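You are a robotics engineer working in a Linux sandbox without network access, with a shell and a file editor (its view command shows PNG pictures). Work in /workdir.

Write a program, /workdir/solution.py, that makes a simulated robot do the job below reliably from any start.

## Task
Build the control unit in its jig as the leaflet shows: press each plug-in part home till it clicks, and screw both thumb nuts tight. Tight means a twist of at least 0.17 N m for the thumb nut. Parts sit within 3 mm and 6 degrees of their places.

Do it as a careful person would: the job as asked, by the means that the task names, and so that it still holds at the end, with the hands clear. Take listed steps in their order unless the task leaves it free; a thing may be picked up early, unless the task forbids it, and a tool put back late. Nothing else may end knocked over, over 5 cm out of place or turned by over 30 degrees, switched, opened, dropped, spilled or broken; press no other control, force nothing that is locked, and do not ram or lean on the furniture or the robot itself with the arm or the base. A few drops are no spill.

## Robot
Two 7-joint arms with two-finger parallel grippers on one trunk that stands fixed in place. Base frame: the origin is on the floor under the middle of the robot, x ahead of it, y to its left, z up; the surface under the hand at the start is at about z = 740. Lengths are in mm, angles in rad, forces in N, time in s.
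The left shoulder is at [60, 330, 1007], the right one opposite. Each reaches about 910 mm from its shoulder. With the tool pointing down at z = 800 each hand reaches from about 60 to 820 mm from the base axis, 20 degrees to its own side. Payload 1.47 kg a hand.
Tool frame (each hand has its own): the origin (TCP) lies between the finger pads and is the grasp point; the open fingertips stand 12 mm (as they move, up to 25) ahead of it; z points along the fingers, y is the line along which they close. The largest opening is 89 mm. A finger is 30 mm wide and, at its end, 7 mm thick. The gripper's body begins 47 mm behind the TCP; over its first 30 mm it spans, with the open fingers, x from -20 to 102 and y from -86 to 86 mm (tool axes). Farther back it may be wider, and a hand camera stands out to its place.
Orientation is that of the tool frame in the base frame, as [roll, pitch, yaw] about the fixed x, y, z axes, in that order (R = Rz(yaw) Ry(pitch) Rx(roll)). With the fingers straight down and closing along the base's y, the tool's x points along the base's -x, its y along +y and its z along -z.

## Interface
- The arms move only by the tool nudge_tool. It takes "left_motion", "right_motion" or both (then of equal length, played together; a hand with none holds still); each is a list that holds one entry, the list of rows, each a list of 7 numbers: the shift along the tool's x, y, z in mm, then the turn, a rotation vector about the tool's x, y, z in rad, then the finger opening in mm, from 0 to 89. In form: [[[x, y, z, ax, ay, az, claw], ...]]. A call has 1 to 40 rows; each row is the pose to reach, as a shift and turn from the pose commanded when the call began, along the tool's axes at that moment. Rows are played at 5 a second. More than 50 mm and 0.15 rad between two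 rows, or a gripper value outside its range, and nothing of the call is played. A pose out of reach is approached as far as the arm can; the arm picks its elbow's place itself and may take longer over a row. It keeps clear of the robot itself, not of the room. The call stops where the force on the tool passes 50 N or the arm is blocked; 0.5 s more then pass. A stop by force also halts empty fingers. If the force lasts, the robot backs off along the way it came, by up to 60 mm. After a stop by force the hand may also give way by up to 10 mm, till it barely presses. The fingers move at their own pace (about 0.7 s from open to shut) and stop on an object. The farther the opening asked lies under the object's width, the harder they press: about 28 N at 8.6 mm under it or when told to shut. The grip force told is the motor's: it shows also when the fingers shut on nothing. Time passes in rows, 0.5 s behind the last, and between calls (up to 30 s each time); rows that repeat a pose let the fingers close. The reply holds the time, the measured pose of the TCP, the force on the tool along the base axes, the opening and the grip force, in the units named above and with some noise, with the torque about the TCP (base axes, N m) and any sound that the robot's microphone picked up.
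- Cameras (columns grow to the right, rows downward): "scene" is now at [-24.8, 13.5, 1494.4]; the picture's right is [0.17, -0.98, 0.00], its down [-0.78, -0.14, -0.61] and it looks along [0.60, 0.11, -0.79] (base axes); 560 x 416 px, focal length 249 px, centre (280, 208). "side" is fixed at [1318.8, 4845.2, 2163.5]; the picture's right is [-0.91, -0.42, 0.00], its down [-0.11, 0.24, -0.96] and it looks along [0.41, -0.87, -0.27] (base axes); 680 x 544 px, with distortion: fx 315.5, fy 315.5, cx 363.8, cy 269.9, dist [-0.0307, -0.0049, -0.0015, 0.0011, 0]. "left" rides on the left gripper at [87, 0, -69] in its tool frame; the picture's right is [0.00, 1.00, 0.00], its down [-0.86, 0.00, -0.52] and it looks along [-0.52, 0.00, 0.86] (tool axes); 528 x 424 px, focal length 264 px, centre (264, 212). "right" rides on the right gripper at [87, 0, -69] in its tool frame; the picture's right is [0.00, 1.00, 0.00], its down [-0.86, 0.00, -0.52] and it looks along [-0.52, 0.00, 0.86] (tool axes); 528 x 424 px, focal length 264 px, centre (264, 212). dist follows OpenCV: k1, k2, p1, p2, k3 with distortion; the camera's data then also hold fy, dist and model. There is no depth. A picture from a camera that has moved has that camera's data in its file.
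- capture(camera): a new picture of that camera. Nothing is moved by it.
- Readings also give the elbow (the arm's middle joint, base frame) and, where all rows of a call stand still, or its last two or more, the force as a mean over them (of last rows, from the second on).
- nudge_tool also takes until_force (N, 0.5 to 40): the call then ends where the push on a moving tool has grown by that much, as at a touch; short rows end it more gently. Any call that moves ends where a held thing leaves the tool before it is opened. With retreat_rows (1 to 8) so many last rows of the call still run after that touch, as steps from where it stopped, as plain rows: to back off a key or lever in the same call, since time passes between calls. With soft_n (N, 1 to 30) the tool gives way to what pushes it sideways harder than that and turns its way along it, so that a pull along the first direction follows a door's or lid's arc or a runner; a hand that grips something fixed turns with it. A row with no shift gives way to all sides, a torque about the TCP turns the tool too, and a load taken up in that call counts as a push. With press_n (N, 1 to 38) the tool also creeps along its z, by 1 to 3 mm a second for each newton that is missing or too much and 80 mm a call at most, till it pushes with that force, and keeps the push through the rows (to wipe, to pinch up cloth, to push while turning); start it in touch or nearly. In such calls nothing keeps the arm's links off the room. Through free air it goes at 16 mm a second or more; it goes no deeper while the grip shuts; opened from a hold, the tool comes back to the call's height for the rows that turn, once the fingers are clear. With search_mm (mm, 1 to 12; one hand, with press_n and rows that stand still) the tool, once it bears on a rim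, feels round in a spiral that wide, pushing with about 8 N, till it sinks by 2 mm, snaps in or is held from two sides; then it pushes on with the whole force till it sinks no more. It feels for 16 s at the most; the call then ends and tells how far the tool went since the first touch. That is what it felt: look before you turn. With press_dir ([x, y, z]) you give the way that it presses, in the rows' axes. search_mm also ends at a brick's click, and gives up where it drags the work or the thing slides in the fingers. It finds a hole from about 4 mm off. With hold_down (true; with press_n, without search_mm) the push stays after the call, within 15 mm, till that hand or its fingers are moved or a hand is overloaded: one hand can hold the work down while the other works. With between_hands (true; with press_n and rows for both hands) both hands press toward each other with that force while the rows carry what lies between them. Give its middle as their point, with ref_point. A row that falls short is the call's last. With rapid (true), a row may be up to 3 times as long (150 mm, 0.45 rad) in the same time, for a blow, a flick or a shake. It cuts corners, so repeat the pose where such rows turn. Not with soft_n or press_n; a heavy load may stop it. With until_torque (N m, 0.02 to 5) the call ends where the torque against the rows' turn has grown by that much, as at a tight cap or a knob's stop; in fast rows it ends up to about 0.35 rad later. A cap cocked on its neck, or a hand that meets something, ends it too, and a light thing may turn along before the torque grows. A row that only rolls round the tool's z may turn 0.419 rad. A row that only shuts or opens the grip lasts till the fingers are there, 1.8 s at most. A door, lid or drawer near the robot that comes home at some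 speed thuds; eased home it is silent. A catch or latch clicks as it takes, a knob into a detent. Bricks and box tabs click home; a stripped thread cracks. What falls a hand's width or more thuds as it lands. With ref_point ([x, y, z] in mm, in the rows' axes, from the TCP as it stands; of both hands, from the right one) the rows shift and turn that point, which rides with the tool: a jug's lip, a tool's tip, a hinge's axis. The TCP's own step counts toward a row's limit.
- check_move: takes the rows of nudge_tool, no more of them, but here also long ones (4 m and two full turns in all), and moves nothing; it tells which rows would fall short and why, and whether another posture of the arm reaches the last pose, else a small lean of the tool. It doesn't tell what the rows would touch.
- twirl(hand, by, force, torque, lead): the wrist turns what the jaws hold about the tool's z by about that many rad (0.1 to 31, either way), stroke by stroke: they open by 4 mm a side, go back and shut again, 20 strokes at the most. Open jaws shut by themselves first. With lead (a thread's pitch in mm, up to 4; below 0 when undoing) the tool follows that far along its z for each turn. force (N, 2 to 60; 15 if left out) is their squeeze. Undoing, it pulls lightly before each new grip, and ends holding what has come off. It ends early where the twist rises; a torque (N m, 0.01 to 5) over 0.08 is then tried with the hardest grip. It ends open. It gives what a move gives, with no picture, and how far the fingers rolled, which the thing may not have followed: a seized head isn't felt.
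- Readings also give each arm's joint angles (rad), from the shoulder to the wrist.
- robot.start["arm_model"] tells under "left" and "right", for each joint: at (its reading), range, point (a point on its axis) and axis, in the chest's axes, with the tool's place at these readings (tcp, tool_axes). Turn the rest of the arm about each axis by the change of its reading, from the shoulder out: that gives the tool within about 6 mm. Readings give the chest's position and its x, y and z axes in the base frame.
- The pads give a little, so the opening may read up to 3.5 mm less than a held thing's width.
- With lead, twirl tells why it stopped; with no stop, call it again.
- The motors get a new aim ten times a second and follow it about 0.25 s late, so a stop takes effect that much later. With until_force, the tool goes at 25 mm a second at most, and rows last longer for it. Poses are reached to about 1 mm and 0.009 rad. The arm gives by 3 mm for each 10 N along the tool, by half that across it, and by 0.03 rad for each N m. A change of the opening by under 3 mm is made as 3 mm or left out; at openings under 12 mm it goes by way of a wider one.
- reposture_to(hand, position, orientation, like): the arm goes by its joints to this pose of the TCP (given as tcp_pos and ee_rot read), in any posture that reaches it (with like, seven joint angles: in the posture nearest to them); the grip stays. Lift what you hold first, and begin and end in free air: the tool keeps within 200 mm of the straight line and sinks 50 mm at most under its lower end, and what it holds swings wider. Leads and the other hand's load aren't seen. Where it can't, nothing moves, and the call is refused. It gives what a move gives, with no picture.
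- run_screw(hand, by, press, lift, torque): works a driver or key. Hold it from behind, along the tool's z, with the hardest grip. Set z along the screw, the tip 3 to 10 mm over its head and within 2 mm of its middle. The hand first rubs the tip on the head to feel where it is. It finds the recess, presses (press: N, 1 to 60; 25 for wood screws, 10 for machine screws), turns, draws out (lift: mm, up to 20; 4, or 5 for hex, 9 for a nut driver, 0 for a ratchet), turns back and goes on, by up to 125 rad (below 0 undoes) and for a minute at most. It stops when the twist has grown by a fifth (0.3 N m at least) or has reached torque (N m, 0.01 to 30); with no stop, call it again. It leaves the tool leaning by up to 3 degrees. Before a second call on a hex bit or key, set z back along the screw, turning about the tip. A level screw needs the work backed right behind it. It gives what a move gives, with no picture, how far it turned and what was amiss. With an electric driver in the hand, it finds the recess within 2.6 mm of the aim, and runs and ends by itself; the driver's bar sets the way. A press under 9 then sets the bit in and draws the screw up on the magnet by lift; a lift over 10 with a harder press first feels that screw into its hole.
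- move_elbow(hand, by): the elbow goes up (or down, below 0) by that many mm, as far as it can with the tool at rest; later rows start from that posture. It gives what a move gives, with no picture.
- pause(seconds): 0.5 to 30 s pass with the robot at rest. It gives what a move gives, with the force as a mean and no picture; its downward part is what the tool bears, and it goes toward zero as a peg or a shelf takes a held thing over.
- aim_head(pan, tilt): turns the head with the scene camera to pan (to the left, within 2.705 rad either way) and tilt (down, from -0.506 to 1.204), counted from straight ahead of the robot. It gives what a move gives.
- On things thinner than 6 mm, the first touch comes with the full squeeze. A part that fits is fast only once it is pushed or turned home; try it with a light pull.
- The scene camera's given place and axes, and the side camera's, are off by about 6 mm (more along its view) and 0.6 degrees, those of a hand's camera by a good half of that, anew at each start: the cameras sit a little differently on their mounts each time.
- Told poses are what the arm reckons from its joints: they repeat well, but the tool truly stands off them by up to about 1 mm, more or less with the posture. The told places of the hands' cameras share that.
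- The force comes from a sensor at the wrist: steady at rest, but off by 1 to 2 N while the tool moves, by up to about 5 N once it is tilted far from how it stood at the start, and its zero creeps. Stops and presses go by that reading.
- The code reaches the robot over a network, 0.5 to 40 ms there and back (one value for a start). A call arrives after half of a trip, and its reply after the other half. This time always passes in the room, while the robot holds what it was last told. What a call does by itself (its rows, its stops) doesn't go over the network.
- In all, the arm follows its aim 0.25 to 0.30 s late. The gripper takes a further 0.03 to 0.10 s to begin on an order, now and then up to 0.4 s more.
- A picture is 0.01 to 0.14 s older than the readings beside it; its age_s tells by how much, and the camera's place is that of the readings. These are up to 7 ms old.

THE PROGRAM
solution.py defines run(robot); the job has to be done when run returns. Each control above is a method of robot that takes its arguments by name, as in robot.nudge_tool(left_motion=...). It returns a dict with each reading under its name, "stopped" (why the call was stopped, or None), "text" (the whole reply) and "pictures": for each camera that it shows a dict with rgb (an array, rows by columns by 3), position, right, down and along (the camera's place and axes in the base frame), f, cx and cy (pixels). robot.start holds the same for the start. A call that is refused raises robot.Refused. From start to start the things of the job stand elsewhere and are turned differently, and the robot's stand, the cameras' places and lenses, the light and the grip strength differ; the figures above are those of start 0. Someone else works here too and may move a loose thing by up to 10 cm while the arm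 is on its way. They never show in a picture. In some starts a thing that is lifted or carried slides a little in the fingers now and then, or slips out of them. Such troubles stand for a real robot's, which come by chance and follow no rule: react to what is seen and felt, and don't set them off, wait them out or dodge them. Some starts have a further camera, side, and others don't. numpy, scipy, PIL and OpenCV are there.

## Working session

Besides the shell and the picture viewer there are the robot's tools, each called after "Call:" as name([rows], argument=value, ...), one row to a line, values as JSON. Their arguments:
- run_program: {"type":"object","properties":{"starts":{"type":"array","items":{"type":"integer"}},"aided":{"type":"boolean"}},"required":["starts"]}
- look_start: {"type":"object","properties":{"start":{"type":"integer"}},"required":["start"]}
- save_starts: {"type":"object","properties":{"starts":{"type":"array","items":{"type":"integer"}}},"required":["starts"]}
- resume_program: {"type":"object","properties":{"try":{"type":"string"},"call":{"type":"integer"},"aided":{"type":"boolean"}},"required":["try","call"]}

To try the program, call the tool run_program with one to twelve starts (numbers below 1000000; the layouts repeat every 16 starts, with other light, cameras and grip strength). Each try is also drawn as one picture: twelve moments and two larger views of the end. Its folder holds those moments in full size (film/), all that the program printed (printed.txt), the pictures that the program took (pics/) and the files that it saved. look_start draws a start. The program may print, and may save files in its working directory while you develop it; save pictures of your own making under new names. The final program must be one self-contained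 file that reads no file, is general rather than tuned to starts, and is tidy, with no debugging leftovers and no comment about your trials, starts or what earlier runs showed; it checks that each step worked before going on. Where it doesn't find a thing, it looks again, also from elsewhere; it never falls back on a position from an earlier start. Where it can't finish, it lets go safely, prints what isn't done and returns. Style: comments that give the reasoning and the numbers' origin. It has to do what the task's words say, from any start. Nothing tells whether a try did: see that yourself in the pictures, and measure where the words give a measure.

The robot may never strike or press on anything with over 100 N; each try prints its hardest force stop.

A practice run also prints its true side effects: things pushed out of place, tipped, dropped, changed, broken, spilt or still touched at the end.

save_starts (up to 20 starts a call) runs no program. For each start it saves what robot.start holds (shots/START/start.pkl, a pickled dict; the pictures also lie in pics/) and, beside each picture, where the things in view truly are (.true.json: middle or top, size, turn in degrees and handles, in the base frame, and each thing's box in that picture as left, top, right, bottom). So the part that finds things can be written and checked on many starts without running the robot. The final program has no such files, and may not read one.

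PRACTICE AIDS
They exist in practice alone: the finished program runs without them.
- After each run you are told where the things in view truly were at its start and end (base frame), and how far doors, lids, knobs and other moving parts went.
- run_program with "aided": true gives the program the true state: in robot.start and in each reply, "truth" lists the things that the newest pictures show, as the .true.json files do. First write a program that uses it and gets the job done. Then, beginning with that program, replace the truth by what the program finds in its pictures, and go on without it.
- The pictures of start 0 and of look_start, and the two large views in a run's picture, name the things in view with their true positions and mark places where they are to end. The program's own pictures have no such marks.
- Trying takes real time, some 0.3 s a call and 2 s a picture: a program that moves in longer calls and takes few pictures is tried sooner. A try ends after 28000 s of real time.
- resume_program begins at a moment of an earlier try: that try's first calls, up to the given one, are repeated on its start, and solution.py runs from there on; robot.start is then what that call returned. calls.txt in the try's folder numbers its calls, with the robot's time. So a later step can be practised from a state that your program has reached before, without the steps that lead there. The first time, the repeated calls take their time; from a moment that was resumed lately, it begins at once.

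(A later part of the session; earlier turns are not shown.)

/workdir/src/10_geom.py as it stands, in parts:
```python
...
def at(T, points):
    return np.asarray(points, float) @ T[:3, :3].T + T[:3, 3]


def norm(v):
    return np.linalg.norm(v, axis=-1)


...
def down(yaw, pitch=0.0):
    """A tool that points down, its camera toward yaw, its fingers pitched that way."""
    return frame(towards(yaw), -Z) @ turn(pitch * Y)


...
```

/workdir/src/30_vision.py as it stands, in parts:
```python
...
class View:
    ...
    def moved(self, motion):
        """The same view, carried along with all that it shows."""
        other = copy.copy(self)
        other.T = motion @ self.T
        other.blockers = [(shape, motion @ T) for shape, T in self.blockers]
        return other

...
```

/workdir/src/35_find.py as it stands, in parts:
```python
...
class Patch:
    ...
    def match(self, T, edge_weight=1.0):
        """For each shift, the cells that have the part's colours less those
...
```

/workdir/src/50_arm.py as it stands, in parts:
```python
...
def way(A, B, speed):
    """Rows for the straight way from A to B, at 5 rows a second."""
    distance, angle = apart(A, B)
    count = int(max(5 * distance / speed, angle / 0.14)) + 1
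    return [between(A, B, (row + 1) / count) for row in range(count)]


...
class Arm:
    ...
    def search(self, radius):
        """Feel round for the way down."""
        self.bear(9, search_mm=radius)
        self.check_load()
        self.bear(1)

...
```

Call:
run_program(starts=[67,70,71,72,73,74,75,76,77,78,79,92], aided=true)

```text
start 67: the program ran to its end; ended at 517 s after 319 calls; force stops 0; side effects: none; picture: runs/019_start67/film.png
truly, at the start (base frame, mm): copper block middle [697.0, 126.0, 744.0], turned -179.0 degrees; power board middle [399.0, 532.0, 752.0], turned 82.0 degrees; unit cover middle [618.0, 595.0, 769.0], turned 121.0 degrees; white spacer middle [613.0, 20.0, 767.0], turned 31.0 degrees; white spacer middle [599.0, -233.0, 761.0], turned -103.0 degrees; black relay middle [368.0, 224.0, 754.0], turned 152.0 degrees; orange relay middle [568.0, 97.0, 757.0], turned 72.0 degrees; black relay middle [695.0, 322.0, 754.0], turned 46.0 degrees; black relay middle [631.0, 333.0, 756.0], turned 3.0 degrees; yellow fuse middle [381.0, -113.0, 748.0], turned -175.0 degrees; red fuse middle [571.0, 45.0, 748.0], turned -63.0 degrees; green fuse middle [562.0, -23.0, 748.0], turned -40.0 degrees; blue fuse middle [368.0, 341.0, 742.0], turned 177.0 degrees; bus link middle [370.0, 169.0, 746.0], turned 129.0 degrees; bus link middle [343.0, 15.0, 746.0], turned 156.0 degrees; logic module middle [462.0, -278.0, 744.0], turned 140.0 degrees
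truly, at the end (base frame, mm): copper block middle [697.0, 126.0, 744.0], turned -179.0 degrees; power board middle [511.0, 249.0, 772.0], turned -90.0 degrees; unit cover middle [618.0, 595.0, 769.0], turned 121.0 degrees; white spacer middle [613.0, 20.0, 767.0], turned 31.0 degrees; white spacer middle [599.0, -233.0, 761.0], turned -103.0 degrees; black relay middle [368.0, 224.0, 754.0], turned 152.0 degrees; orange relay middle [568.0, 97.0, 757.0], turned 72.0 degrees; black relay middle [695.0, 322.0, 754.0], turned 46.0 degrees; black relay middle [631.0, 333.0, 756.0], turned 3.0 degrees; yellow fuse middle [467.0, 328.0, 773.0], turned -90.0 degrees; red fuse middle [467.0, 301.0, 773.0], turned -90.0 degrees; green fuse middle [467.0, 274.0, 773.0], turned -90.0 degrees; blue fuse middle [467.0, 247.0, 773.0], turned -90.0 degrees; bus link middle [370.0, 169.0, 746.0], turned 129.0 degrees; bus link middle [343.0, 15.0, 746.0], turned 156.0 degrees; logic module middle [462.0, -278.0, 744.0], turned 140.0 degrees
done 13

start 70: the simulator could not run this start; take another

start 71: the simulator could not run this start; take another

start 72: the simulator could not run this start; take another

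start 73: the simulator could not run this start; take another

start 74: the program ran to its end; ended at 6368 s after 3371 calls; force stops 30, the hardest at 81 N; side effects: none; picture: runs/019_start74/film.png
truly, at the start (base frame, mm): copper block middle [688.0, -246.0, 750.0], turned -90.0 degrees; power board middle [545.0, 405.0, 752.0], turned -92.0 degrees; unit cover middle [762.0, 492.0, 769.0], turned 146.0 degrees; white spacer middle [535.0, -358.0, 761.0], turned 139.0 degrees; white spacer middle [493.0, -144.0, 767.0], turned -99.0 degrees; black relay middle [767.0, -289.0, 754.0], turned -133.0 degrees; orange relay middle [742.0, -121.0, 756.0], turned 0.0 degrees; black relay middle [657.0, -318.0, 754.0], turned -111.0 degrees; black relay middle [632.0, 3.0, 754.0], turned 113.0 degrees; yellow fuse middle [442.0, -313.0, 742.0], turned -93.0 degrees; red fuse middle [753.0, -229.0, 742.0], turned 157.0 degrees; green fuse middle [529.0, -72.0, 748.0], turned -51.0 degrees; blue fuse middle [465.0, 48.0, 742.0], turned -135.0 degrees; bus link middle [785.0, 110.0, 746.0], turned -106.0 degrees; bus link middle [564.0, -171.0, 752.0], turned 68.0 degrees; logic module middle [492.0, -16.0, 749.0], turned 43.0 degrees
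truly, at the end (base frame, mm): copper block middle [615.0, 151.0, 760.0], turned -90.0 degrees; power board middle [713.0, 106.0, 781.0], turned -57.0 degrees; unit cover middle [762.0, 492.0, 769.0], turned 146.0 degrees; white spacer middle [535.0, -358.0, 761.0], turned 139.0 degrees; white spacer middle [495.0, -143.0, 767.0], turned -98.0 degrees; orange relay middle [741.0, 152.0, 782.0], turned 123.0 degrees; black relay middle [717.0, 190.0, 789.0], turned 123.0 degrees; black relay middle [632.0, 4.0, 754.0], turned 83.0 degrees; yellow fuse middle [531.0, -311.0, 742.0], turned 32.0 degrees; blue fuse middle [465.0, 48.0, 742.0], turned -135.0 degrees; bus link middle [557.0, 90.0, 764.0], turned 23.0 degrees; logic module middle [742.0, 69.0, 781.0], turned 123.0 degrees; thumb nut middle [763.0, 237.0, 747.0], turned 32.0 degrees; blue capacitor middle [686.0, 154.0, 794.0], turned -128.0 degrees
done 15

start 75: the simulator could not run this start; take another

start 76: the simulator could not run this start; take another

start 77: the program ran to its end; ended at 3120 s after 1752 calls; force stops 0; side effects: cu board on the floor; cu spacer1 on the floor; picture: runs/019_start77/film.png
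truly, at the start (base frame, mm): copper block middle [586.0, -154.0, 750.0], turned 82.0 degrees; power board middle [464.0, 514.0, 752.0], turned -115.0 degrees; unit cover middle [742.0, 492.0, 769.0], turned 6.0 degrees; white spacer middle [654.0, 112.0, 761.0], turned 91.0 degrees; white spacer middle [355.0, 247.0, 761.0], turned 119.0 degrees; black relay middle [522.0, 20.0, 760.0], turned 79.0 degrees; orange relay middle [745.0, -178.0, 754.0], turned 30.0 degrees; black relay middle [624.0, -55.0, 759.0], turned 0.0 degrees; black relay middle [370.0, 65.0, 754.0], turned -62.0 degrees; yellow fuse middle [681.0, -223.0, 742.0], turned -126.0 degrees; red fuse middle [698.0, 115.0, 742.0], turned 92.0 degrees; green fuse middle [336.0, 311.0, 742.0], turned 129.0 degrees; blue fuse middle [653.0, 154.0, 742.0], turned -164.0 degrees; bus link middle [425.0, -315.0, 746.0], turned 39.0 degrees; bus link middle [661.0, -157.0, 746.0], turned -103.0 degrees; logic module middle [477.0, -85.0, 750.0], turned -127.0 degrees
truly, at the end (base frame, mm): copper block middle [512.0, 200.0, 758.0], turned 90.0 degrees; power board middle [182.0, -244.0, 23.0], turned -39.0 degrees; unit cover middle [742.0, 492.0, 769.0], turned 6.0 degrees; white spacer middle [654.0, 112.0, 761.0], turned 91.0 degrees; white spacer middle [123.0, 325.0, 6.0], turned -167.0 degrees; black relay middle [522.0, 20.0, 760.0], turned 82.0 degrees; orange relay middle [745.0, -178.0, 754.0], turned 30.0 degrees; black relay middle [624.0, -55.0, 759.0], turned 0.0 degrees; black relay middle [370.0, 65.0, 754.0], turned -62.0 degrees; red fuse middle [698.0, 115.0, 742.0], turned 92.0 degrees; blue fuse middle [653.0, 154.0, 742.0], turned -164.0 degrees; bus link middle [425.0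, -315.0, 746.0], turned 39.0 degrees; bus link middle [661.0, -157.0, 746.0], turned -103.0 degrees; logic module middle [477.0, -85.0, 750.0], turned -127.0 degrees; blue capacitor middle [480.0, -166.0, 755.0], turned -87.0 degrees; thumb nut middle [713.0, 273.0, 747.0], turned 67.0 degrees
done 2

start 78: the program ran to its end; ended at 5859 s after 3190 calls; force stops 0; side effects: none; picture: runs/019_start78/film.png
truly, at the start (base frame, mm): copper block middle [514.0, -179.0, 744.0], turned -3.0 degrees; power board middle [460.0, 576.0, 752.0], turned -17.0 degrees; unit cover middle [735.0, 604.0, 769.0], turned -136.0 degrees; white spacer middle [684.0, 154.0, 761.0], turned 149.0 degrees; white spacer middle [670.0, 65.0, 761.0], turned 166.0 degrees; black relay middle [475.0, 20.0, 760.0], turned 69.0 degrees; orange relay middle [384.0, 88.0, 760.0], turned 165.0 degrees; black relay middle [655.0, 334.0, 754.0], turned 104.0 degrees; black relay middle [703.0, -107.0, 754.0], turned 104.0 degrees; yellow fuse middle [628.0, -91.0, 745.0], turned 0.0 degrees; red fuse middle [655.0, 262.0, 742.0], turned -80.0 degrees; green fuse middle [642.0, 216.0, 742.0], turned 162.0 degrees; blue fuse middle [363.0, 146.0, 742.0], turned -57.0 degrees; bus link middle [575.0, 0.0, 752.0], turned -179.0 degrees; bus link middle [594.0, -206.0, 746.0], turned -44.0 degrees; logic module middle [432.0, -39.0, 750.0], turned -160.0 degrees
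truly, at the end (base frame, mm): unit cover middle [511.0, 300.0, 795.0], turned -90.0 degrees; black relay middle [475.0, 20.0, 760.0], turned 69.0 degrees; orange relay middle [384.0, 88.0, 760.0], turned 165.0 degrees; black relay middle [655.0, 334.0, 754.0], turned 104.0 degrees; red fuse middle [655.0, 262.0, 742.0], turned -80.0 degrees; green fuse middle [642.0, 216.0, 742.0], turned 162.0 degrees; bus link middle [575.0, 0.0, 752.0], turned -179.0 degrees; blue capacitor middle [559.0, 48.0, 755.0], turned -3.0 degrees; thumb nut middle [537.0, 281.0, 819.0], turned 85.0 degrees; blue capacitor middle [386.0, 275.0, 749.0], turned 91.0 degrees; thumb nut middle [561.0, 399.0, 814.0], turned 151.0 degrees; unit case middle [505.0, 300.0, 781.0], turned -90.0 degrees
done 19

start 79: the simulator could not run this start; take another

start 92: the program ran to its end; ended at 6198 s after 3326 calls; force stops 0; side effects: none; picture: runs/019_start92/film.png
truly, at the start (base frame, mm): copper block middle [514.0, -209.0, 744.0], turned 37.0 degrees; power board middle [476.0, 617.0, 752.0], turned -80.0 degrees; unit cover middle [686.0, 677.0, 769.0], turned 180.0 degrees; white spacer middle [773.0, 32.0, 761.0], turned -105.0 degrees; white spacer middle [620.0, -216.0, 761.0], turned -66.0 degrees; black relay middle [528.0, 7.0, 760.0], turned 46.0 degrees; orange relay middle [737.0, -139.0, 754.0], turned -84.0 degrees; black relay middle [514.0, -75.0, 760.0], turned -75.0 degrees; black relay middle [444.0, -157.0, 754.0], turned 9.0 degrees; yellow fuse middle [660.0, 59.0, 748.0], turned -86.0 degrees; red fuse middle [445.0, -39.0, 748.0], turned -77.0 degrees; green fuse middle [771.0, -22.0, 742.0], turned -93.0 degrees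; blue fuse middle [502.0, 81.0, 748.0], turned -26.0 degrees; bus link middle [541.0, -129.0, 752.0], turned -98.0 degrees; bus link middle [418.0, 228.0, 746.0], turned 68.0 degrees; logic module middle [722.0, 63.0, 744.0], turned 39.0 degrees
truly, at the end (base frame, mm): copper block middle [514.0, -209.0, 744.0], turned 37.0 degrees; power board middle [561.0, 299.0, 772.0], turned -90.0 degrees; unit cover middle [686.0, 677.0, 769.0], turned 180.0 degrees; white spacer middle [773.0, 32.0, 761.0], turned -105.0 degrees; white spacer middle [620.0, -216.0, 761.0], turned -66.0 degrees; black relay middle [528.0, 9.0, 760.0], turned 45.0 degrees; orange relay middle [737.0, -139.0, 754.0], turned -84.0 degrees; black relay middle [514.0, -74.0, 760.0], turned -55.0 degrees; black relay middle [444.0, -157.0, 754.0], turned 9.0 degrees; red fuse middle [514.0, -67.0, 784.0], turned -105.0 degrees; green fuse middle [771.0, -22.0, 742.0], turned -93.0 degrees; blue fuse middle [518.0, 298.0, 773.0], turned -90.0 degrees; bus link middle [540.0, -127.0, 752.0], turned -98.0 degrees; bus link middle [418.0, 228.0, 746.0], turned 68.0 degrees; logic module middle [722.0, 63.0, 744.0], turned 39.0 degrees; blue capacitor middle [404.0, 288.0, 749.0], turned 35.0 degrees
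done 11
```

```bash
cd /workdir; for s in 70 71 72 73 75 76 79; do echo $s $(ls runs/019_start$s 2>/dev/null | wc -l) $(tail -1 runs/019_start$s/replies.txt 2>/dev/null | cut -c1-60) $(stat -c %y runs/019_start$s/replies.txt | cut -c12-19); done; free -m; df -h /workdir | tail -1; grep -E "DROP|GAVE|settle|take|^[a-z]|set down" runs/019_start77/log.txt | sed -n 8,60p | cut -c1-150
```

```text
70 7 61 t=None capture right 0 {} p=None F=None M=None gap=None g 20:38:51
71 7 61 t=None capture right 0 {} p=None F=None M=None gap=None g 20:38:16
72 7 61 t=None capture right 0 {} p=None F=None M=None gap=None g 20:38:01
73 7 61 t=None capture right 0 {} p=None F=None M=None gap=None g 20:37:56
75 7 61 t=None capture right 0 {} p=None F=None M=None gap=None g 20:38:16
76 7 61 t=None capture right 0 {} p=None F=None M=None gap=None g 20:38:33
79 7 61 t=None capture right 0 {} p=None F=None M=None gap=None g 20:38:46
               total        used        free      shared  buff/cache   available
Mem:            3984         375        3396          13         462        3609
Swap:              0           0           0
/dev/vda        252G  8.2G   73G  11% /
[79] set down copper block [504.  368.  749.3]
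[93] take copper block left cost 1.75 rating 0.77 moved [-1.8  0.   0.8] [0.    0.    0.003]
[114] settle 0.52 [463.8 514.6 741.3] [-0.  0.]
[118] take power board left cost 1.24 rating 0.91 moved [-0.8  0.1 -0.9] [-0.002  0.005 -0.002]
[126] DROP power board near [485.5 209.3 741.4]
[132] settle None None None
[165] settle 0.34 [ 499.  -101.2  738.5] [-0.  0.]
[165] settle None None None
[165] settle 0.53 [741.6 492.5 742. ] [ 0. -0.]
[171] settle None None None
[203] settle 0.33 [ 498.8 -101.1  738.6] [0.    0.001]
[203] settle None None None
[203] settle 0.47 [742.  492.4 741.5] [ 0.001 -0.   ]
[209] settle None None None
[242] settle 0.31 [ 498.6 -101.4  738.7] [-0.     0.001]
[242] settle None None None
[242] settle 0.55 [741.7 492.5 741.1] [ 0. -0.]
power board: the power board wasn't found
[248] settle None None None
[282] settle 0.3 [ 498.8 -101.1  739. ] [0.    0.001]
[282] settle None None None
[282] settle 0.48 [741.7 492.4 741.2] [ 0. -0.]
[289] settle None None None
[325] settle 0.31 [ 499.  -101.1  738.8] [-0.     0.001]
[325] settle None None None
[325] settle 0.54 [741.9 492.4 741.5] [ 0. -0.]
[331] settle None None None
[363] settle 0.33 [ 499.1 -101.3  738.4] [-0.  0.]
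[363] settle None None None
[363] settle 0.56 [741.9 492.4 741.5] [0. 0.]
power board: the power board wasn't found
[370] settle None None None
[403] settle 0.32 [ 498.8 -101.3  738.5] [0.    0.001]
[403] settle None None None
[403] settle 0.49 [741.8 492.7 741.5] [ 0.001 -0.   ]
[409] settle None None None
[442] settle 0.33 [ 498.9 -101.3  738.4] [-0.  0.]
[442] settle None None None
[442] settle 0.55 [741.9 492.4 741.4] [0. 0.]
[448] settle None None None
[480] settle 0.28 [ 498.8 -101.2  738.6] [-0.     0.001]
[480] settle None None None
[480] settle 0.5 [741.9 492.4 741.3] [ 0.001 -0.   ]
power board: the power board wasn't found
[486] settle None None None
[518] settle 0.3 [ 498.9 -101.3  738.8] [0.    0.001]
[518] settle None None None
[518] settle 0.53 [742.  492.4 741.2] [ 0. -0.]
[524] settle None None None
[556] settle 0.34 [ 499.1 -101.5  738.6] [-0.     0.001]
[556] settle None None None
[556] settle 0.56 [741.9 492.5 741.4] [0. 0.]
[562] settle None None None
```

```bash
cd /workdir; W=200 dev/rp 019_start77 119 128; dev/tt 019_start77 118 140 board spacer | head -5; echo; grep -E "DROP|GAVE|take|^[a-z]|set down|pressed|after" runs/019_start74/log.txt | sed 's/ moved.*//; s/; the commanded.*//' | cut -c1-130 | head -100
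```

```text
119 t=166.1 left 9 {uf: 6} p=[465.4,511.2,772.6] F=[0.6,0.2,0.1] gap=38.4 g=0.1
120 t=167.4 left 1 p=[464.8,511.1,772.2] F=[0.2,0.0,0.0] gap=23.9 g=26.0
121 t=169.1 left 5 {uf: 15} p=[465.3,511.2,792.1] F=[0.8,0.2,-1.8] gap=23.9 g=25.6
122 t=170.7 left 4 p=[464.6,510.8,909.4] F=[0.4,-0.3,-1.7] gap=23.9 g=25.2
123 t=173.5 reposture_to left 0 p=[485.5,210.1,909.1] F=[0.7,0.2,-2.0] gap=23.9 g=25.2
124 t=174.7 left 2 p=[485.4,210.0,892.9] F=[0.8,0.2,-0.9] gap=23.9 g=25.3
125 t=175.8 left 1 p=[485.5,209.9,892.7] F=[0.6,0.0,0.4] gap=35.6 g=0.2
126 t=176.9 left 1 p=[485.4,209.9,892.6] F=[0.5,0.0,0.1] gap=13.6 g=0.0 {'heard': 'thud,thud'}
127 t=177.8 left 1 p=[485.3,210.1,909.4] F=[0.4,0.0,0.3] gap=13.6 g=0.1
128 t=180.7 reposture_to left 0 p=[411.7,169.4,914.6] F=[0.7,-0.1,0.0] gap=13.6 g=0.0
118 ('power board', [464, 514, 752], -115.0, 0) ('white spacer', [654, 112, 761], 91.0, 0) ('white spacer', [355, 247, 761], 119.0, 0)
130 ('power board', [187, -239, 25], -48.0, 163) ('white spacer', [654, 112, 761], 91.0, 0) ('white spacer', [123, 325, 6], -167.0, 90)
138 ('power board', [187, -239, 25], -47.0, 163) ('white spacer', [654, 112, 761], 91.0, 0) ('white spacer', [123, 325, 6], -167.0, 90)

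[72] take copper block right cost 1.2 rating 0.79
[75] set down copper block [ 560.  -224.   755.6]
[95] take copper block left cost 3.45 rating 0.73
[99] set down copper block [648.  328.  749.3]
[113] take copper block left cost 1.75 rating 0.66
[121] DROP copper block jig [612.3  74.4 740. ]
[137] take copper block left cost 2.94 rating 0.83
copper block: the left hand didn't get the copper block
[152] take copper block left cost 5.05 rating 0.72
[155] set down copper block [648. 328. 748.]
[171] take copper block left cost 1.95 rating 0.76
[180] DROP copper block jig [612.7 137.  740. ]
[192] take copper block left cost 1.6 rating 0.75
[195] set down copper block [648.  328.  750.1]
[209] take copper block left cost 1.75 rating 0.69
[216] DROP copper block jig [645.7  60.3 740. ]
[228] take copper block left cost 3.39 rating 0.69
[231] set down copper block [648.  328.  750.2]
[245] take copper block left cost 1.75 rating 0.7
[253] DROP copper block jig [661.6 215.4 740. ]
[309] take copper block left cost 4.58 rating 0.1
copper block: the copper block is no longer where it was
[322] take copper block left cost 6.78 rating 0.57
[325] set down copper block [648. 320. 748.]
[343] take copper block left cost 1.95 rating 0.79
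[358] after copper block 0.73 [ 0.9  0.6 -0. ]
[369] take power board left cost 1.36 rating 0.67
[384] after power board 0.65 [ 0.3  0.5 -0. ]
[398] take logic module right cost 9.31 rating 0.62
[410] take logic module left cost 0 rating 0.65
[422] DROP logic module jig [590.3 195.3 741.3]
[472] take logic module left cost 7.04 rating 0.7
[475] set down logic module [ 543.9 -218.7  750.6]
[493] take logic module right cost 3.98 rating 0.67
[505] take logic module left cost 0 rating 0.74
[517] DROP logic module jig [610.5 142.3 741.3]
[537] take logic module right cost 4.54 rating 0.68
logic module: the fingers met something on their way to the logic module
[552] take logic module right cost 3.67 rating 0.71
[555] set down logic module [ 495.2 -305.6  747.4]
[573] take logic module right cost 4.05 rating 0.43
[586] take logic module left cost 0 rating 0.65
[610] pressed -2.1 False
logic module: it isn't home
[636] take logic module left cost 1.74 rating 0.63
[639] set down logic module [504.  376.  773.8]
[655] take logic module left cost 1.24 rating 0.72
[658] set down logic module [464.7 272.7 747. ]
[678] take logic module left cost 1.09 rating 0.68
[681] set down logic module [464.7 272.7 746.8]
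[693] take logic module left cost 1.09 rating 0.69
[697] set down logic module [464.7 272.7 744.6]
logic module: the logic module doesn't come to lie well
[713] take logic module left cost 1.43 rating 0.61
[716] set down logic module [464.7 272.7 746.8]
[732] take logic module left cost 1.43 rating 0.59
[735] set down logic module [464.7 272.7 747.2]
[756] take logic module right cost 2.89 rating 0.59
[760] set down logic module [ 489.2 -311.9  746.7]
[776] take logic module right cost 3.97 rating 0.64
[788] take logic module left cost 0 rating 0.75
[807] pressed -0.91 True
[821] take capacitor right cost 0.94 rating 0.85
[824] set down capacitor [ 504.5 -335.9  748.9]
[838] take capacitor right cost 4.25 rating 0.63
[850] take capacitor left cost 0 rating 0.41
[863] DROP capacitor jig [584.7 126.8 741.3]
[881] take capacitor right cost 4.76 rating 0.57
[884] set down capacitor [ 490.  -312.3  748.9]
[900] take capacitor right cost 4.07 rating 0.68
[912] take capacitor left cost 0 rating 0.3
[925] DROP capacitor jig [616.1  68.1 741.3]
[940] take capacitor left cost 2.45 rating 0.69
[943] set down capacitor [ 556.8 -208.4  754.9]
[963] take capacitor right cost 4.25 rating 0.55
[975] take capacitor left cost 0 rating 0.32
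[995] pressed -0.25 True
[1011] take black relay right cost 3.71 rating 0.7
[1023] take black relay left cost 0 rating 0.91
[1035] DROP black relay jig [665.   72.9 741.4]
[1049] take black relay right cost 3.78 rating 0.72
[1061] take black relay left cost 0 rating 0.88
[1075] DROP black relay jig [654.5 124.  741.3]
[1091] take black relay left cost 3.32 rating 0.72
[1095] set down black relay [ 554.6 -240.5  767.7]
[1117] take black relay right cost 3.53 rating 0.41
[1129] take black relay left cost 0 rating 0.83
[1149] pressed -0.49 True
[1165] take orange relay right cost 3.26 rating 0.69
[1168] set down orange relay [ 486.7 -320.4  753.9]
[1182] take orange relay right cost 3.43 rating 0.49
[1194] take orange relay left cost 0 rating 0.75
[1206] DROP orange relay jig [574.6  87.8 741.3]
[1216] take orange relay left cost 8.28 rating 0.55
[1219] set down orange relay [ 543.1 -227.8  759.9]
[1237] take orange relay right cost 3.43 rating 0.69
[1249] take orange relay left cost 0 rating 0.8
[1261] DROP orange relay jig [607.  131.6 741.3]
[1279] take orange relay right cost 3.53 rating 0.68
[1291] take orange relay left cost 0 rating 0.77
```

```bash
cd /workdir && grep -E "DROP|GAVE|take|^[a-z]|set down|pressed|after" runs/019_start74/log.txt | sed 's/ moved.*//; s/; the commanded.*//; s/ cost//; s/ rating//' | cut -c1-130 | sed -n 101,150p; grep -n "passed\|force on the tool passed\|50 N" runs/019_start74/replies.txt | head -3 | cut -c1-260; dev/tt 019_start74 384 3371 board | awk '{k=$4 $5 $6; x=substr($4,2)+0; if (x>616||x<606) print}' | head -4; W=130 dev/lg 019_start74 586 622 | grep -v bear | head; dev/tt 019_start74 586 780 module | head -14
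```

```text
[1312] pressed 0.04 True
[1328] take yellow fuse right 4.2 0.68
[1340] take yellow fuse left 0 0.49
[1352] DROP yellow fuse jig [600.3  73.4 741.3]
[1366] take yellow fuse right 11.07 0.36
[1369] set down yellow fuse [ 503.8 -310.5  742.4]
yellow fuse: the right arm stopped: stopped in row 6 (right hand): the force on the tool passed its limit at 65 N (the readings ar
[1372] set down yellow fuse [ 503.8 -310.5  742.4]
yellow fuse: the right arm stopped: stopped in row 3 (right hand): the force on the tool passed its limit at 63 N (the readings ar
[1373] set down yellow fuse [ 503.8 -310.5  742.4]
yellow fuse: the right arm stopped: stopped in row 3 (right hand): the force on the tool passed its limit at 68 N (the readings ar
[1374] set down yellow fuse [ 503.8 -310.5  742.4]
yellow fuse: the right arm stopped: stopped in row 3 (right hand): the force on the tool passed its limit at 62 N (the readings ar
[1375] set down yellow fuse [ 503.8 -310.5  742.4]
yellow fuse: the right arm stopped: stopped in row 3 (right hand): the force on the tool passed its limit at 66 N (the readings ar
[1376] set down yellow fuse [ 503.8 -310.5  742.4]
yellow fuse: the right arm stopped: stopped in row 3 (right hand): the force on the tool passed its limit at 81 N (the readings ar
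[1377] set down yellow fuse [ 503.8 -310.5  742.4]
yellow fuse: the right arm stopped: stopped in row 3 (right hand): the force on the tool passed its limit at 61 N (the readings ar
[1378] set down yellow fuse [ 503.8 -310.5  742.4]
yellow fuse: the right arm stopped: stopped in row 3 (right hand): the force on the tool passed its limit at 78 N (the readings ar
[1379] set down yellow fuse [ 503.8 -310.5  742.4]
yellow fuse: the right arm stopped: stopped in row 3 (right hand): the force on the tool passed its limit at 80 N (the readings ar
[1380] set down yellow fuse [ 503.8 -310.5  742.4]
yellow fuse: the right arm stopped: stopped in row 3 (right hand): the force on the tool passed its limit at 62 N (the readings ar
[1381] set down yellow fuse [ 503.8 -310.5  742.4]
yellow fuse: the right arm stopped: stopped in row 3 (right hand): the force on the tool passed its limit at 73 N (the readings ar
[1382] set down yellow fuse [ 503.8 -310.5  742.4]
yellow fuse: the right arm stopped: stopped in row 3 (right hand): the force on the tool passed its limit at 61 N (the readings ar
[1383] set down yellow fuse [ 503.8 -310.5  742.4]
yellow fuse: the right arm stopped: stopped in row 3 (right hand): the force on the tool passed its limit at 75 N (the readings ar
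[1384] set down yellow fuse [ 503.8 -310.5  742.4]
yellow fuse: the right arm stopped: stopped in row 3 (right hand): the force on the tool passed its limit at 62 N (the readings ar
GAVE UP the yellow fuse couldn't be fitted
[1385] set down yellow fuse [ 503.8 -310.5  742.4]
standing clear: the right arm stopped: stopped in row 3 (right hand): the force on the tool passed its limit at 71 N (the readings
red fuse: the right arm stopped: stopped in row 2 (right hand): the force on the tool passed its limit at 68 N (the readings are f
[1394] set down yellow fuse [ 503.8 -310.5  742.4]
red fuse: the right arm stopped: stopped in row 6 (right hand): the force on the tool passed its limit at 62 N (the readings are f
[1397] set down yellow fuse [ 503.8 -310.5  742.4]
red fuse: the right arm stopped: stopped in row 3 (right hand): the force on the tool passed its limit at 68 N (the readings are f
[1398] set down yellow fuse [ 503.8 -310.5  742.4]
red fuse: the right arm stopped: stopped in row 3 (right hand): the force on the tool passed its limit at 63 N (the readings are f
[1399] set down yellow fuse [ 503.8 -310.5  742.4]
red fuse: the right arm stopped: stopped in row 3 (right hand): the force on the tool passed its limit at 72 N (the readings are f
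[1400] set down yellow fuse [ 503.8 -310.5  742.4]
red fuse: the right arm stopped: stopped in row 3 (right hand): the force on the tool passed its limit at 71 N (the readings are f
[1401] set down yellow fuse [ 503.8 -310.5  742.4]
red fuse: the right arm stopped: stopped in row 3 (right hand): the force on the tool passed its limit at 61 N (the readings are f
[1402] set down yellow fuse [ 503.8 -310.5  742.4]
1372:1372 t=2319.2 nudge_tool right 6 {} p=[515.1, -297.4, 837.3] F=[-0.6, 0.0, 1.1] M=[-0.17, -0.01, -0.01] gap=15.6 g=20.6 {'stopped': 'stopped in row 6 (right hand): the force on the tool passed its limit at 65 N (the readings are from after the stop); the 
1373:1373 t=2320.5 nudge_tool right 3 {} p=[520.0, -297.9, 836.3] F=[-2.2, 0.3, 3.4] M=[-0.13, -0.07, 0.04] gap=16.3 g=26.4 {'stopped': 'stopped in row 3 (right hand): the force on the tool passed its limit at 63 N (the readings are from after the stop); the c
1374:1374 t=2321.8 nudge_tool right 3 {} p=[520.8, -297.9, 836.3] F=[-2.5, -0.3, 4.0] M=[-0.1, -0.05, 0.06] gap=16.8 g=27.3 {'stopped': 'stopped in row 3 (right hand): the force on the tool passed its limit at 68 N (the readings are from after the stop); the c
1393 ('power board', [624, -191, 825], -83.0, 65)
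1416 ('power board', [294, -408, 966], -90.0, 87)
1430 ('power board', [713, 106, 781], -57.0, 15)
[586] take logic module left cost 0 rating 0.65 moved [-4.7 -2.6 1.7] [0. 0 -0.014]
[588] felt 0.0 0 93.99
[599] held logic module [5.2 5.1 4.4 4.5 4. 4.3] [0.2 0 0.6] [0. -0.003 -0.]
[602] lowered [0.7 0.1 3.4]
[610] pressed -2.1 False
logic module: it isn't home
586 ('logic module', [597, -162, 846], 0.0, 45)
597 ('logic module', [612, 151, 836], -90.0, 0)
599 ('logic module', [611, 101, 801], -90.0, 0)
628 ('logic module', [612, 103, 783], -90.0, 11)
647 ('logic module', [506, 356, 744], 6.0, 90)
668 ('logic module', [480, 280, 744], -65.0, 90)
687 ('logic module', [481, 280, 744], -65.0, 90)
703 ('logic module', [480, 280, 744], -65.0, 90)
724 ('logic module', [479, 280, 744], -64.0, 90)
770 ('logic module', [504, -318, 744], -118.0, 90)
```

```bash
cd /workdir && W=150 dev/rp 019_start74 600 622; W=130 dev/rp 019_start74 1365 1372; python - <<'E'
import glob,re,numpy as np,collections
D=collections.defaultdict(list)
for d in sorted(glob.glob('/workdir/runs/01[89]_*')):
    R={int(l.split()[0]):l for l in open(d+'/replies.txt')}
    F=lambda n,k='F':np.array(eval(re.search(r' %s=(\[.*?\])'%k,R[n])[1]))
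    for l in open(d+'/log.txt'):
        m=re.match(r'\[(\d+)\] take (.*) (left|right) cost ([\d.]+)',l)
        if m and float(m[4])>0:
            n=int(m[1])
            for k in range(n+2,n+7):
                if k in R and "'until_force': 15" in R[k]: D[m[2].split()[-1]].append((round(float(np.linalg.norm(F(k)-F(n-1))),1),round(float((F(k)-F(n-1))[2]),1),round(float(np.linalg.norm(F(k,'M')-F(n-1,'M'))),2),d[-2:],n))
for k,v in D.items(): print(k,len(v),np.median([x[1] for x in v]),sorted(v)[-4:])
E
```

```text
600 t=1008.8 left 1 p=[612.0,104.1,820.8] F=[0.7,0.2,0.9] gap=8.9 g=27.8
601 t=1011.1 left 8 {uf: 5} p=[611.7,104.1,813.3] F=[0.1,-0.2,2.2] gap=8.9 g=28.1
602 t=1012.6 left 4 {uf: 8} p=[612.1,104.1,813.2] F=[-1.7,0.9,7.6] gap=8.9 g=27.6
603 t=1015.0 left 8 {'press_n': 10} p=[611.7,104.2,813.2] F=[1.3,0.1,9.5] gap=8.9 g=28.0
604 t=1017.3 left 8 {'press_n': 18} p=[611.7,104.4,813.0] F=[-1.3,1.5,17.8] gap=8.9 g=27.9
605 t=1019.6 left 8 {'press_n': 24} p=[611.9,104.9,812.1] F=[-2.0,2.0,23.1] gap=9.1 g=28.1
606 t=1021.9 left 8 {'press_n': 29} p=[611.6,105.6,810.9] F=[-3.5,2.5,28.5] gap=9.1 g=28.0
607 t=1024.3 left 8 {'press_n': 34} p=[611.4,107.1,806.7] F=[-4.1,4.2,34.7] gap=9.1 g=27.5
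608 t=1026.6 left 8 {'press_n': 38} p=[611.2,107.0,806.7] F=[-1.6,1.9,37.2] gap=9.1 g=27.8
609 t=1028.9 left 8 {'press_n': 38} p=[611.2,107.0,806.6] F=[-1.5,1.3,38.1] gap=9.1 g=27.7
610 t=1031.2 left 8 {'press_n': 1} p=[611.4,104.0,807.7] F=[1.1,-0.2,-0.1] gap=8.9 g=27.6
611 t=1032.3 left 1 p=[611.4,104.1,807.9] F=[0.4,-0.2,0.2] gap=14.9 g=0.1
612 t=1033.7 left 3 p=[612.1,103.8,832.8] F=[0.6,-0.2,0.7] gap=14.9 g=0.1
613 t=1035.1 left 1 p=[612.3,103.9,833.6] F=[0.6,0.0,0.6] gap=0.0 g=22.7
614 t=1037.8 left 13 {uf: 5} p=[612.1,103.6,827.7] F=[0.5,0.0,1.2] gap=0.0 g=21.7 {row 10: TOUCH}
615 t=1040.1 left 8 {'press_n': 10} p=[612.1,103.8,827.6] F=[-0.2,0.5,9.9] gap=0.0 g=22.0
616 t=1042.5 left 8 {'press_n': 18} p=[611.7,104.0,827.5] F=[0.3,0.0,17.9] gap=0.0 g=22.7
617 t=1044.8 left 8 {'press_n': 24} p=[611.8,104.0,827.3] F=[-0.9,1.2,23.3] gap=0.0 g=22.2
618 t=1047.1 left 8 {'press_n': 29} p=[611.7,104.1,827.2] F=[-1.4,1.7,29.0] gap=0.0 g=22.2
619 t=1049.4 left 8 {'press_n': 34} p=[611.6,104.6,827.1] F=[-1.0,0.2,33.9] gap=0.0 g=21.8
620 t=1051.8 left 8 {'press_n': 38} p=[611.1,104.7,827.0] F=[-1.2,1.1,37.9] gap=0.0 g=22.1
621 t=1054.1 left 8 {'press_n': 38} p=[610.7,104.3,827.0] F=[-1.7,-0.1,37.8] gap=0.0 g=21.8
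622 t=1056.5 left 8 {'press_n': 1} p=[612.7,103.9,827.7] F=[0.2,0.1,0.9] gap=0.0 g=22.4
1365 t=2306.4 right 6 p=[577.5,73.5,800.6] F=[-0.1,0.5,0.2] gap=28.8 g=0.1
1367 t=2309.7 right 9 {uf: 4} p=[577.9,72.9,788.7] F=[0.1,0.3,0.5] gap=28.8 g=0.1 {row 9: TOUCH}
1368 t=2310.9 right 1 p=[578.0,73.1,788.9] F=[0.8,0.5,0.3] gap=19.7 g=27.5
1369 t=2312.7 right 5 {uf: 15} p=[577.9,74.0,805.5] F=[5.7,6.1,-5.6] gap=19.9 g=27.5
1370 t=2314.6 right 4 p=[577.5,69.4,911.9] F=[-0.2,-1.6,-2.1] gap=16.8 g=24.1
1371 t=2317.5 reposture_to right 0 p=[504.7,-296.6,910.7] F=[0.1,0.6,-2.4] gap=17.3 g=23.2
1372 t=2319.2 right 6 p=[515.1,-297.4,837.3] F=[-0.6,0.0,1.1] gap=15.6 g=20.6 {row 6: the force on the tool passed its limit at 65
block 43 -0.9 [(1.6, -1.2, 0.14, '58', 210), (1.7, -1.4, 0.12, '58', 92), (1.9, -1.9, 0.02, '77', 93), (1.9, -1.5, 0.17, '58', 111)]
board 17 -1.7 [(1.9, -1.9, 0.02, '74', 369), (1.9, -1.9, 0.03, '92', 87), (2.0, -2.0, 0.06, '67', 73), (2.3, -2.3, 0.04, '58', 396)]
module 30 -0.35 [(0.7, -0.6, 0.05, '62', 169), (0.7, -0.5, 0.06, '62', 190), (0.7, -0.5, 0.1, '61', 184), (0.8, -0.4, 0.09, '63', 128)]
capacitor 40 -0.2 [(0.6, -0.6, 0.01, '60', 236), (0.6, -0.6, 0.05, '62', 234), (0.6, 0.1, 0.1, '63', 255), (0.6, 0.3, 0.09, '60', 302)]
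relay 67 -0.5 [(0.8, -0.7, 0.05, '62', 628), (0.9, -0.7, 0.04, '64', 406), (0.9, -0.7, 0.08, '61', 628), (1.0, -0.9, 0.07, '61', 425)]
fuse 90 -0.2 [(0.7, -0.4, 0.09, '58', 1004), (0.7, -0.2, 0.09, '63', 723), (0.9, -0.7, 0.09, '58', 958), (9.9, -5.8, 0.56, '74', 1366)]
link 39 -0.3 [(0.7, -0.4, 0.1, '58', 1235), (0.8, -0.7, 0.06, '63', 966), (0.9, -0.9, 0.04, '63', 1041), (1.0, -0.7, 0.11, '58', 1207)]
spacer 26 -0.3 [(0.6, -0.6, 0.02, '57', 922), (0.6, -0.5, 0.04, '59', 1608), (0.7, -0.5, 0.05, '58', 1321), (0.8, -0.7, 0.03, '63', 1086)]
cover 10 -2.05 [(2.1, -2.1, 0.04, '56', 971), (2.1, -2.1, 0.04, '57', 972), (2.1, -2.1, 0.05, '61', 1079), (2.6, -2.6, 0.08, '62', 1097)]
nut 27 -0.5 [(0.9, -0.9, 0.02, '56', 1052), (0.9, -0.8, 0.05, '58', 1549), (0.9, -0.7, 0.1, '58', 1417), (1.0, -0.9, 0.08, '57', 1081)]
```

```bash
cd /workdir && cat > dev/sq <<'E'
#!/bin/bash
# compact story of a run: dev/sq RUN_startS [from-call [to-call]]
awk -v a=${2:-0} -v b=${3:-99999} '/^\[/{n=substr($1,2)+0} n>=a&&n<=b' /workdir/runs/$1/log.txt | grep -E "DROP|GAVE|take|felt|^[a-z]|set down|pressed|after|twirled|nut height" | sed -E 's/ moved.*//; s/; the commanded.*//; s/ \(the readings.*//; s/^\[([0-9]+)\] take .* (l|r)(eft|ight) cost ([0-9.]+) rating (.*)/\1\2 c\4 r\5/; s/^\[[0-9]+\] felt ([0-9.]+) . (.*)/f\1@\2/; s/^\[[0-9]+\] set down.*/SET/; s/^\[[0-9]+\] (pressed|after|twirled|nut height)/\1/; s/^[a-z ]+: (the )?/!/; s/^\[([0-9]+)\] DROP (.*) \[.*/#\1 DROP \2:/; s/ on their way.*//; s/the twist at.*/TQ/; s/ None//g; s/ +/ /g' | tr '\n' ' ' | tr '#' '\n'; echo
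E
chmod +x dev/sq; dev/sq 019_start92 100 | sed "s/\(left\|right\) hand didn't get the [a-z]* fuse/MISS/g; s/fingers met something/MET/g; s/no hand can get at the [a-z]* fuse/NOGRASP/g; s/[a-z]* fuse is no longer where it was/GONE/g" | cut -c1-900
```

```text
after power board 0.57 [ 1. -0.1 0. ] 116r c9.03 r0.6 f0.0@4.57 SET 138r c3.99 r0.74 f1.79@-0.64 150l c0 r0.54 f0.0@104.74 pressed -0.07 True 182r c6.37 r0.73 f0.0@5.51 
190 DROP yellow fuse tray: 200r c6.58 r0.69 f0.0@5.12 
206 DROP yellow fuse tray: 216r c5.99 r0.86 f0.0@4.32 
224 DROP yellow fuse tray: 244r c1.81 r0.57 f1.96@4.96 
250 DROP yellow fuse tray: 261r c7.5 r0.72 f0.0@4.58 !MISS 281r c5.41 r0.74 f0.0@5.38 
289 DROP yellow fuse tray: 299r c7.04 r-0.48 !GONE 316r c4.07 r0.82 f0.0@5.08 
324 DROP yellow fuse tray: 336r c3.94 r0.72 f0.0@5.41 
345 DROP yellow fuse tray: 357r c4.27 r0.77 f0.0@5.36 
365 DROP yellow fuse tray: 377r c3.57 r0.81 f0.0@4.32 SET 396r c4.0 r0.85 f1.26@-0.78 408l c0 r0.66 f0.0@103.87 pressed -1.06 True 442r c1.76 r0.82 f1.54@5.22 
450 DROP red fuse tray: 460r c5.13 r0.82 f0.0@5.18 
466 DROP red fuse tray: 478r c5.04 r0.86 f0.0@4.99 
486 DROP red fuse tray: 498r c8.53 r0.66 f0.0@5.18 
506 DROP red fuse tray: !no red fuse was found !no red fuse was found !no red fuse was found !no red fuse was found !no red fuse was found !no red fuse was found !no red fuse was found !no red fuse was found !no red fuse was found !no red fuse was found !no red fuse was found !no red fuse was found !no red fuse was found !no red fuse was found GAVE UP the red fuse couldn't be fitted real 7457.876247406006 
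```

```bash
cd /workdir && dev/sq 019_start78 160 | sed "s/\(left\|right\) hand didn't get the thumb nut/MISS/g; s/fingers met something/MET/g; s/no hand can get at the thumb nut/NOGRASP/g; s/thumb nut is no longer where it was/GONE/g" | cut -c1-900; dev/tt 019_start78 160 4000 nut | sed "s/'thumb nut', //g" | awk '{k=$0; sub(/^[0-9]+ /,"",k); gsub(/, -?[0-9]+\.0,/,",",k); n=split(k,a,/\) \(/); o=""; for(i=1;i<=n;i++){gsub(/[()]/,"",a[i]); if(!(a[i] in s)){s[a[i]]=1;o=o" "a[i]}} if(o)printf "%s%s; ",$1,o}' | cut -c1-2500
```

```text
after cover 0.75 [ 0.5 0. -0. ] 176l c1.35 r0.62 f0.0@6.33 
184 DROP thumb nut near: 201l c1.47 r0.7 f0.0@6.23 
213 DROP thumb nut jig: !no thumb nut was found !no thumb nut was found !no thumb nut was found !no thumb nut was found !no thumb nut was found !no thumb nut was found !no thumb nut was found !no thumb nut was found !no thumb nut was found !no thumb nut was found !no thumb nut was found !no thumb nut was found !no thumb nut was found !no thumb nut was found GAVE UP the thumb nut couldn't be fitted real 7113.928729057312 
166 [480, 153, 747], 0; 170 [346, 202, 747], 0; 189 [561, 399, 814], 0; 218 [537, 281, 819], 90; 
```

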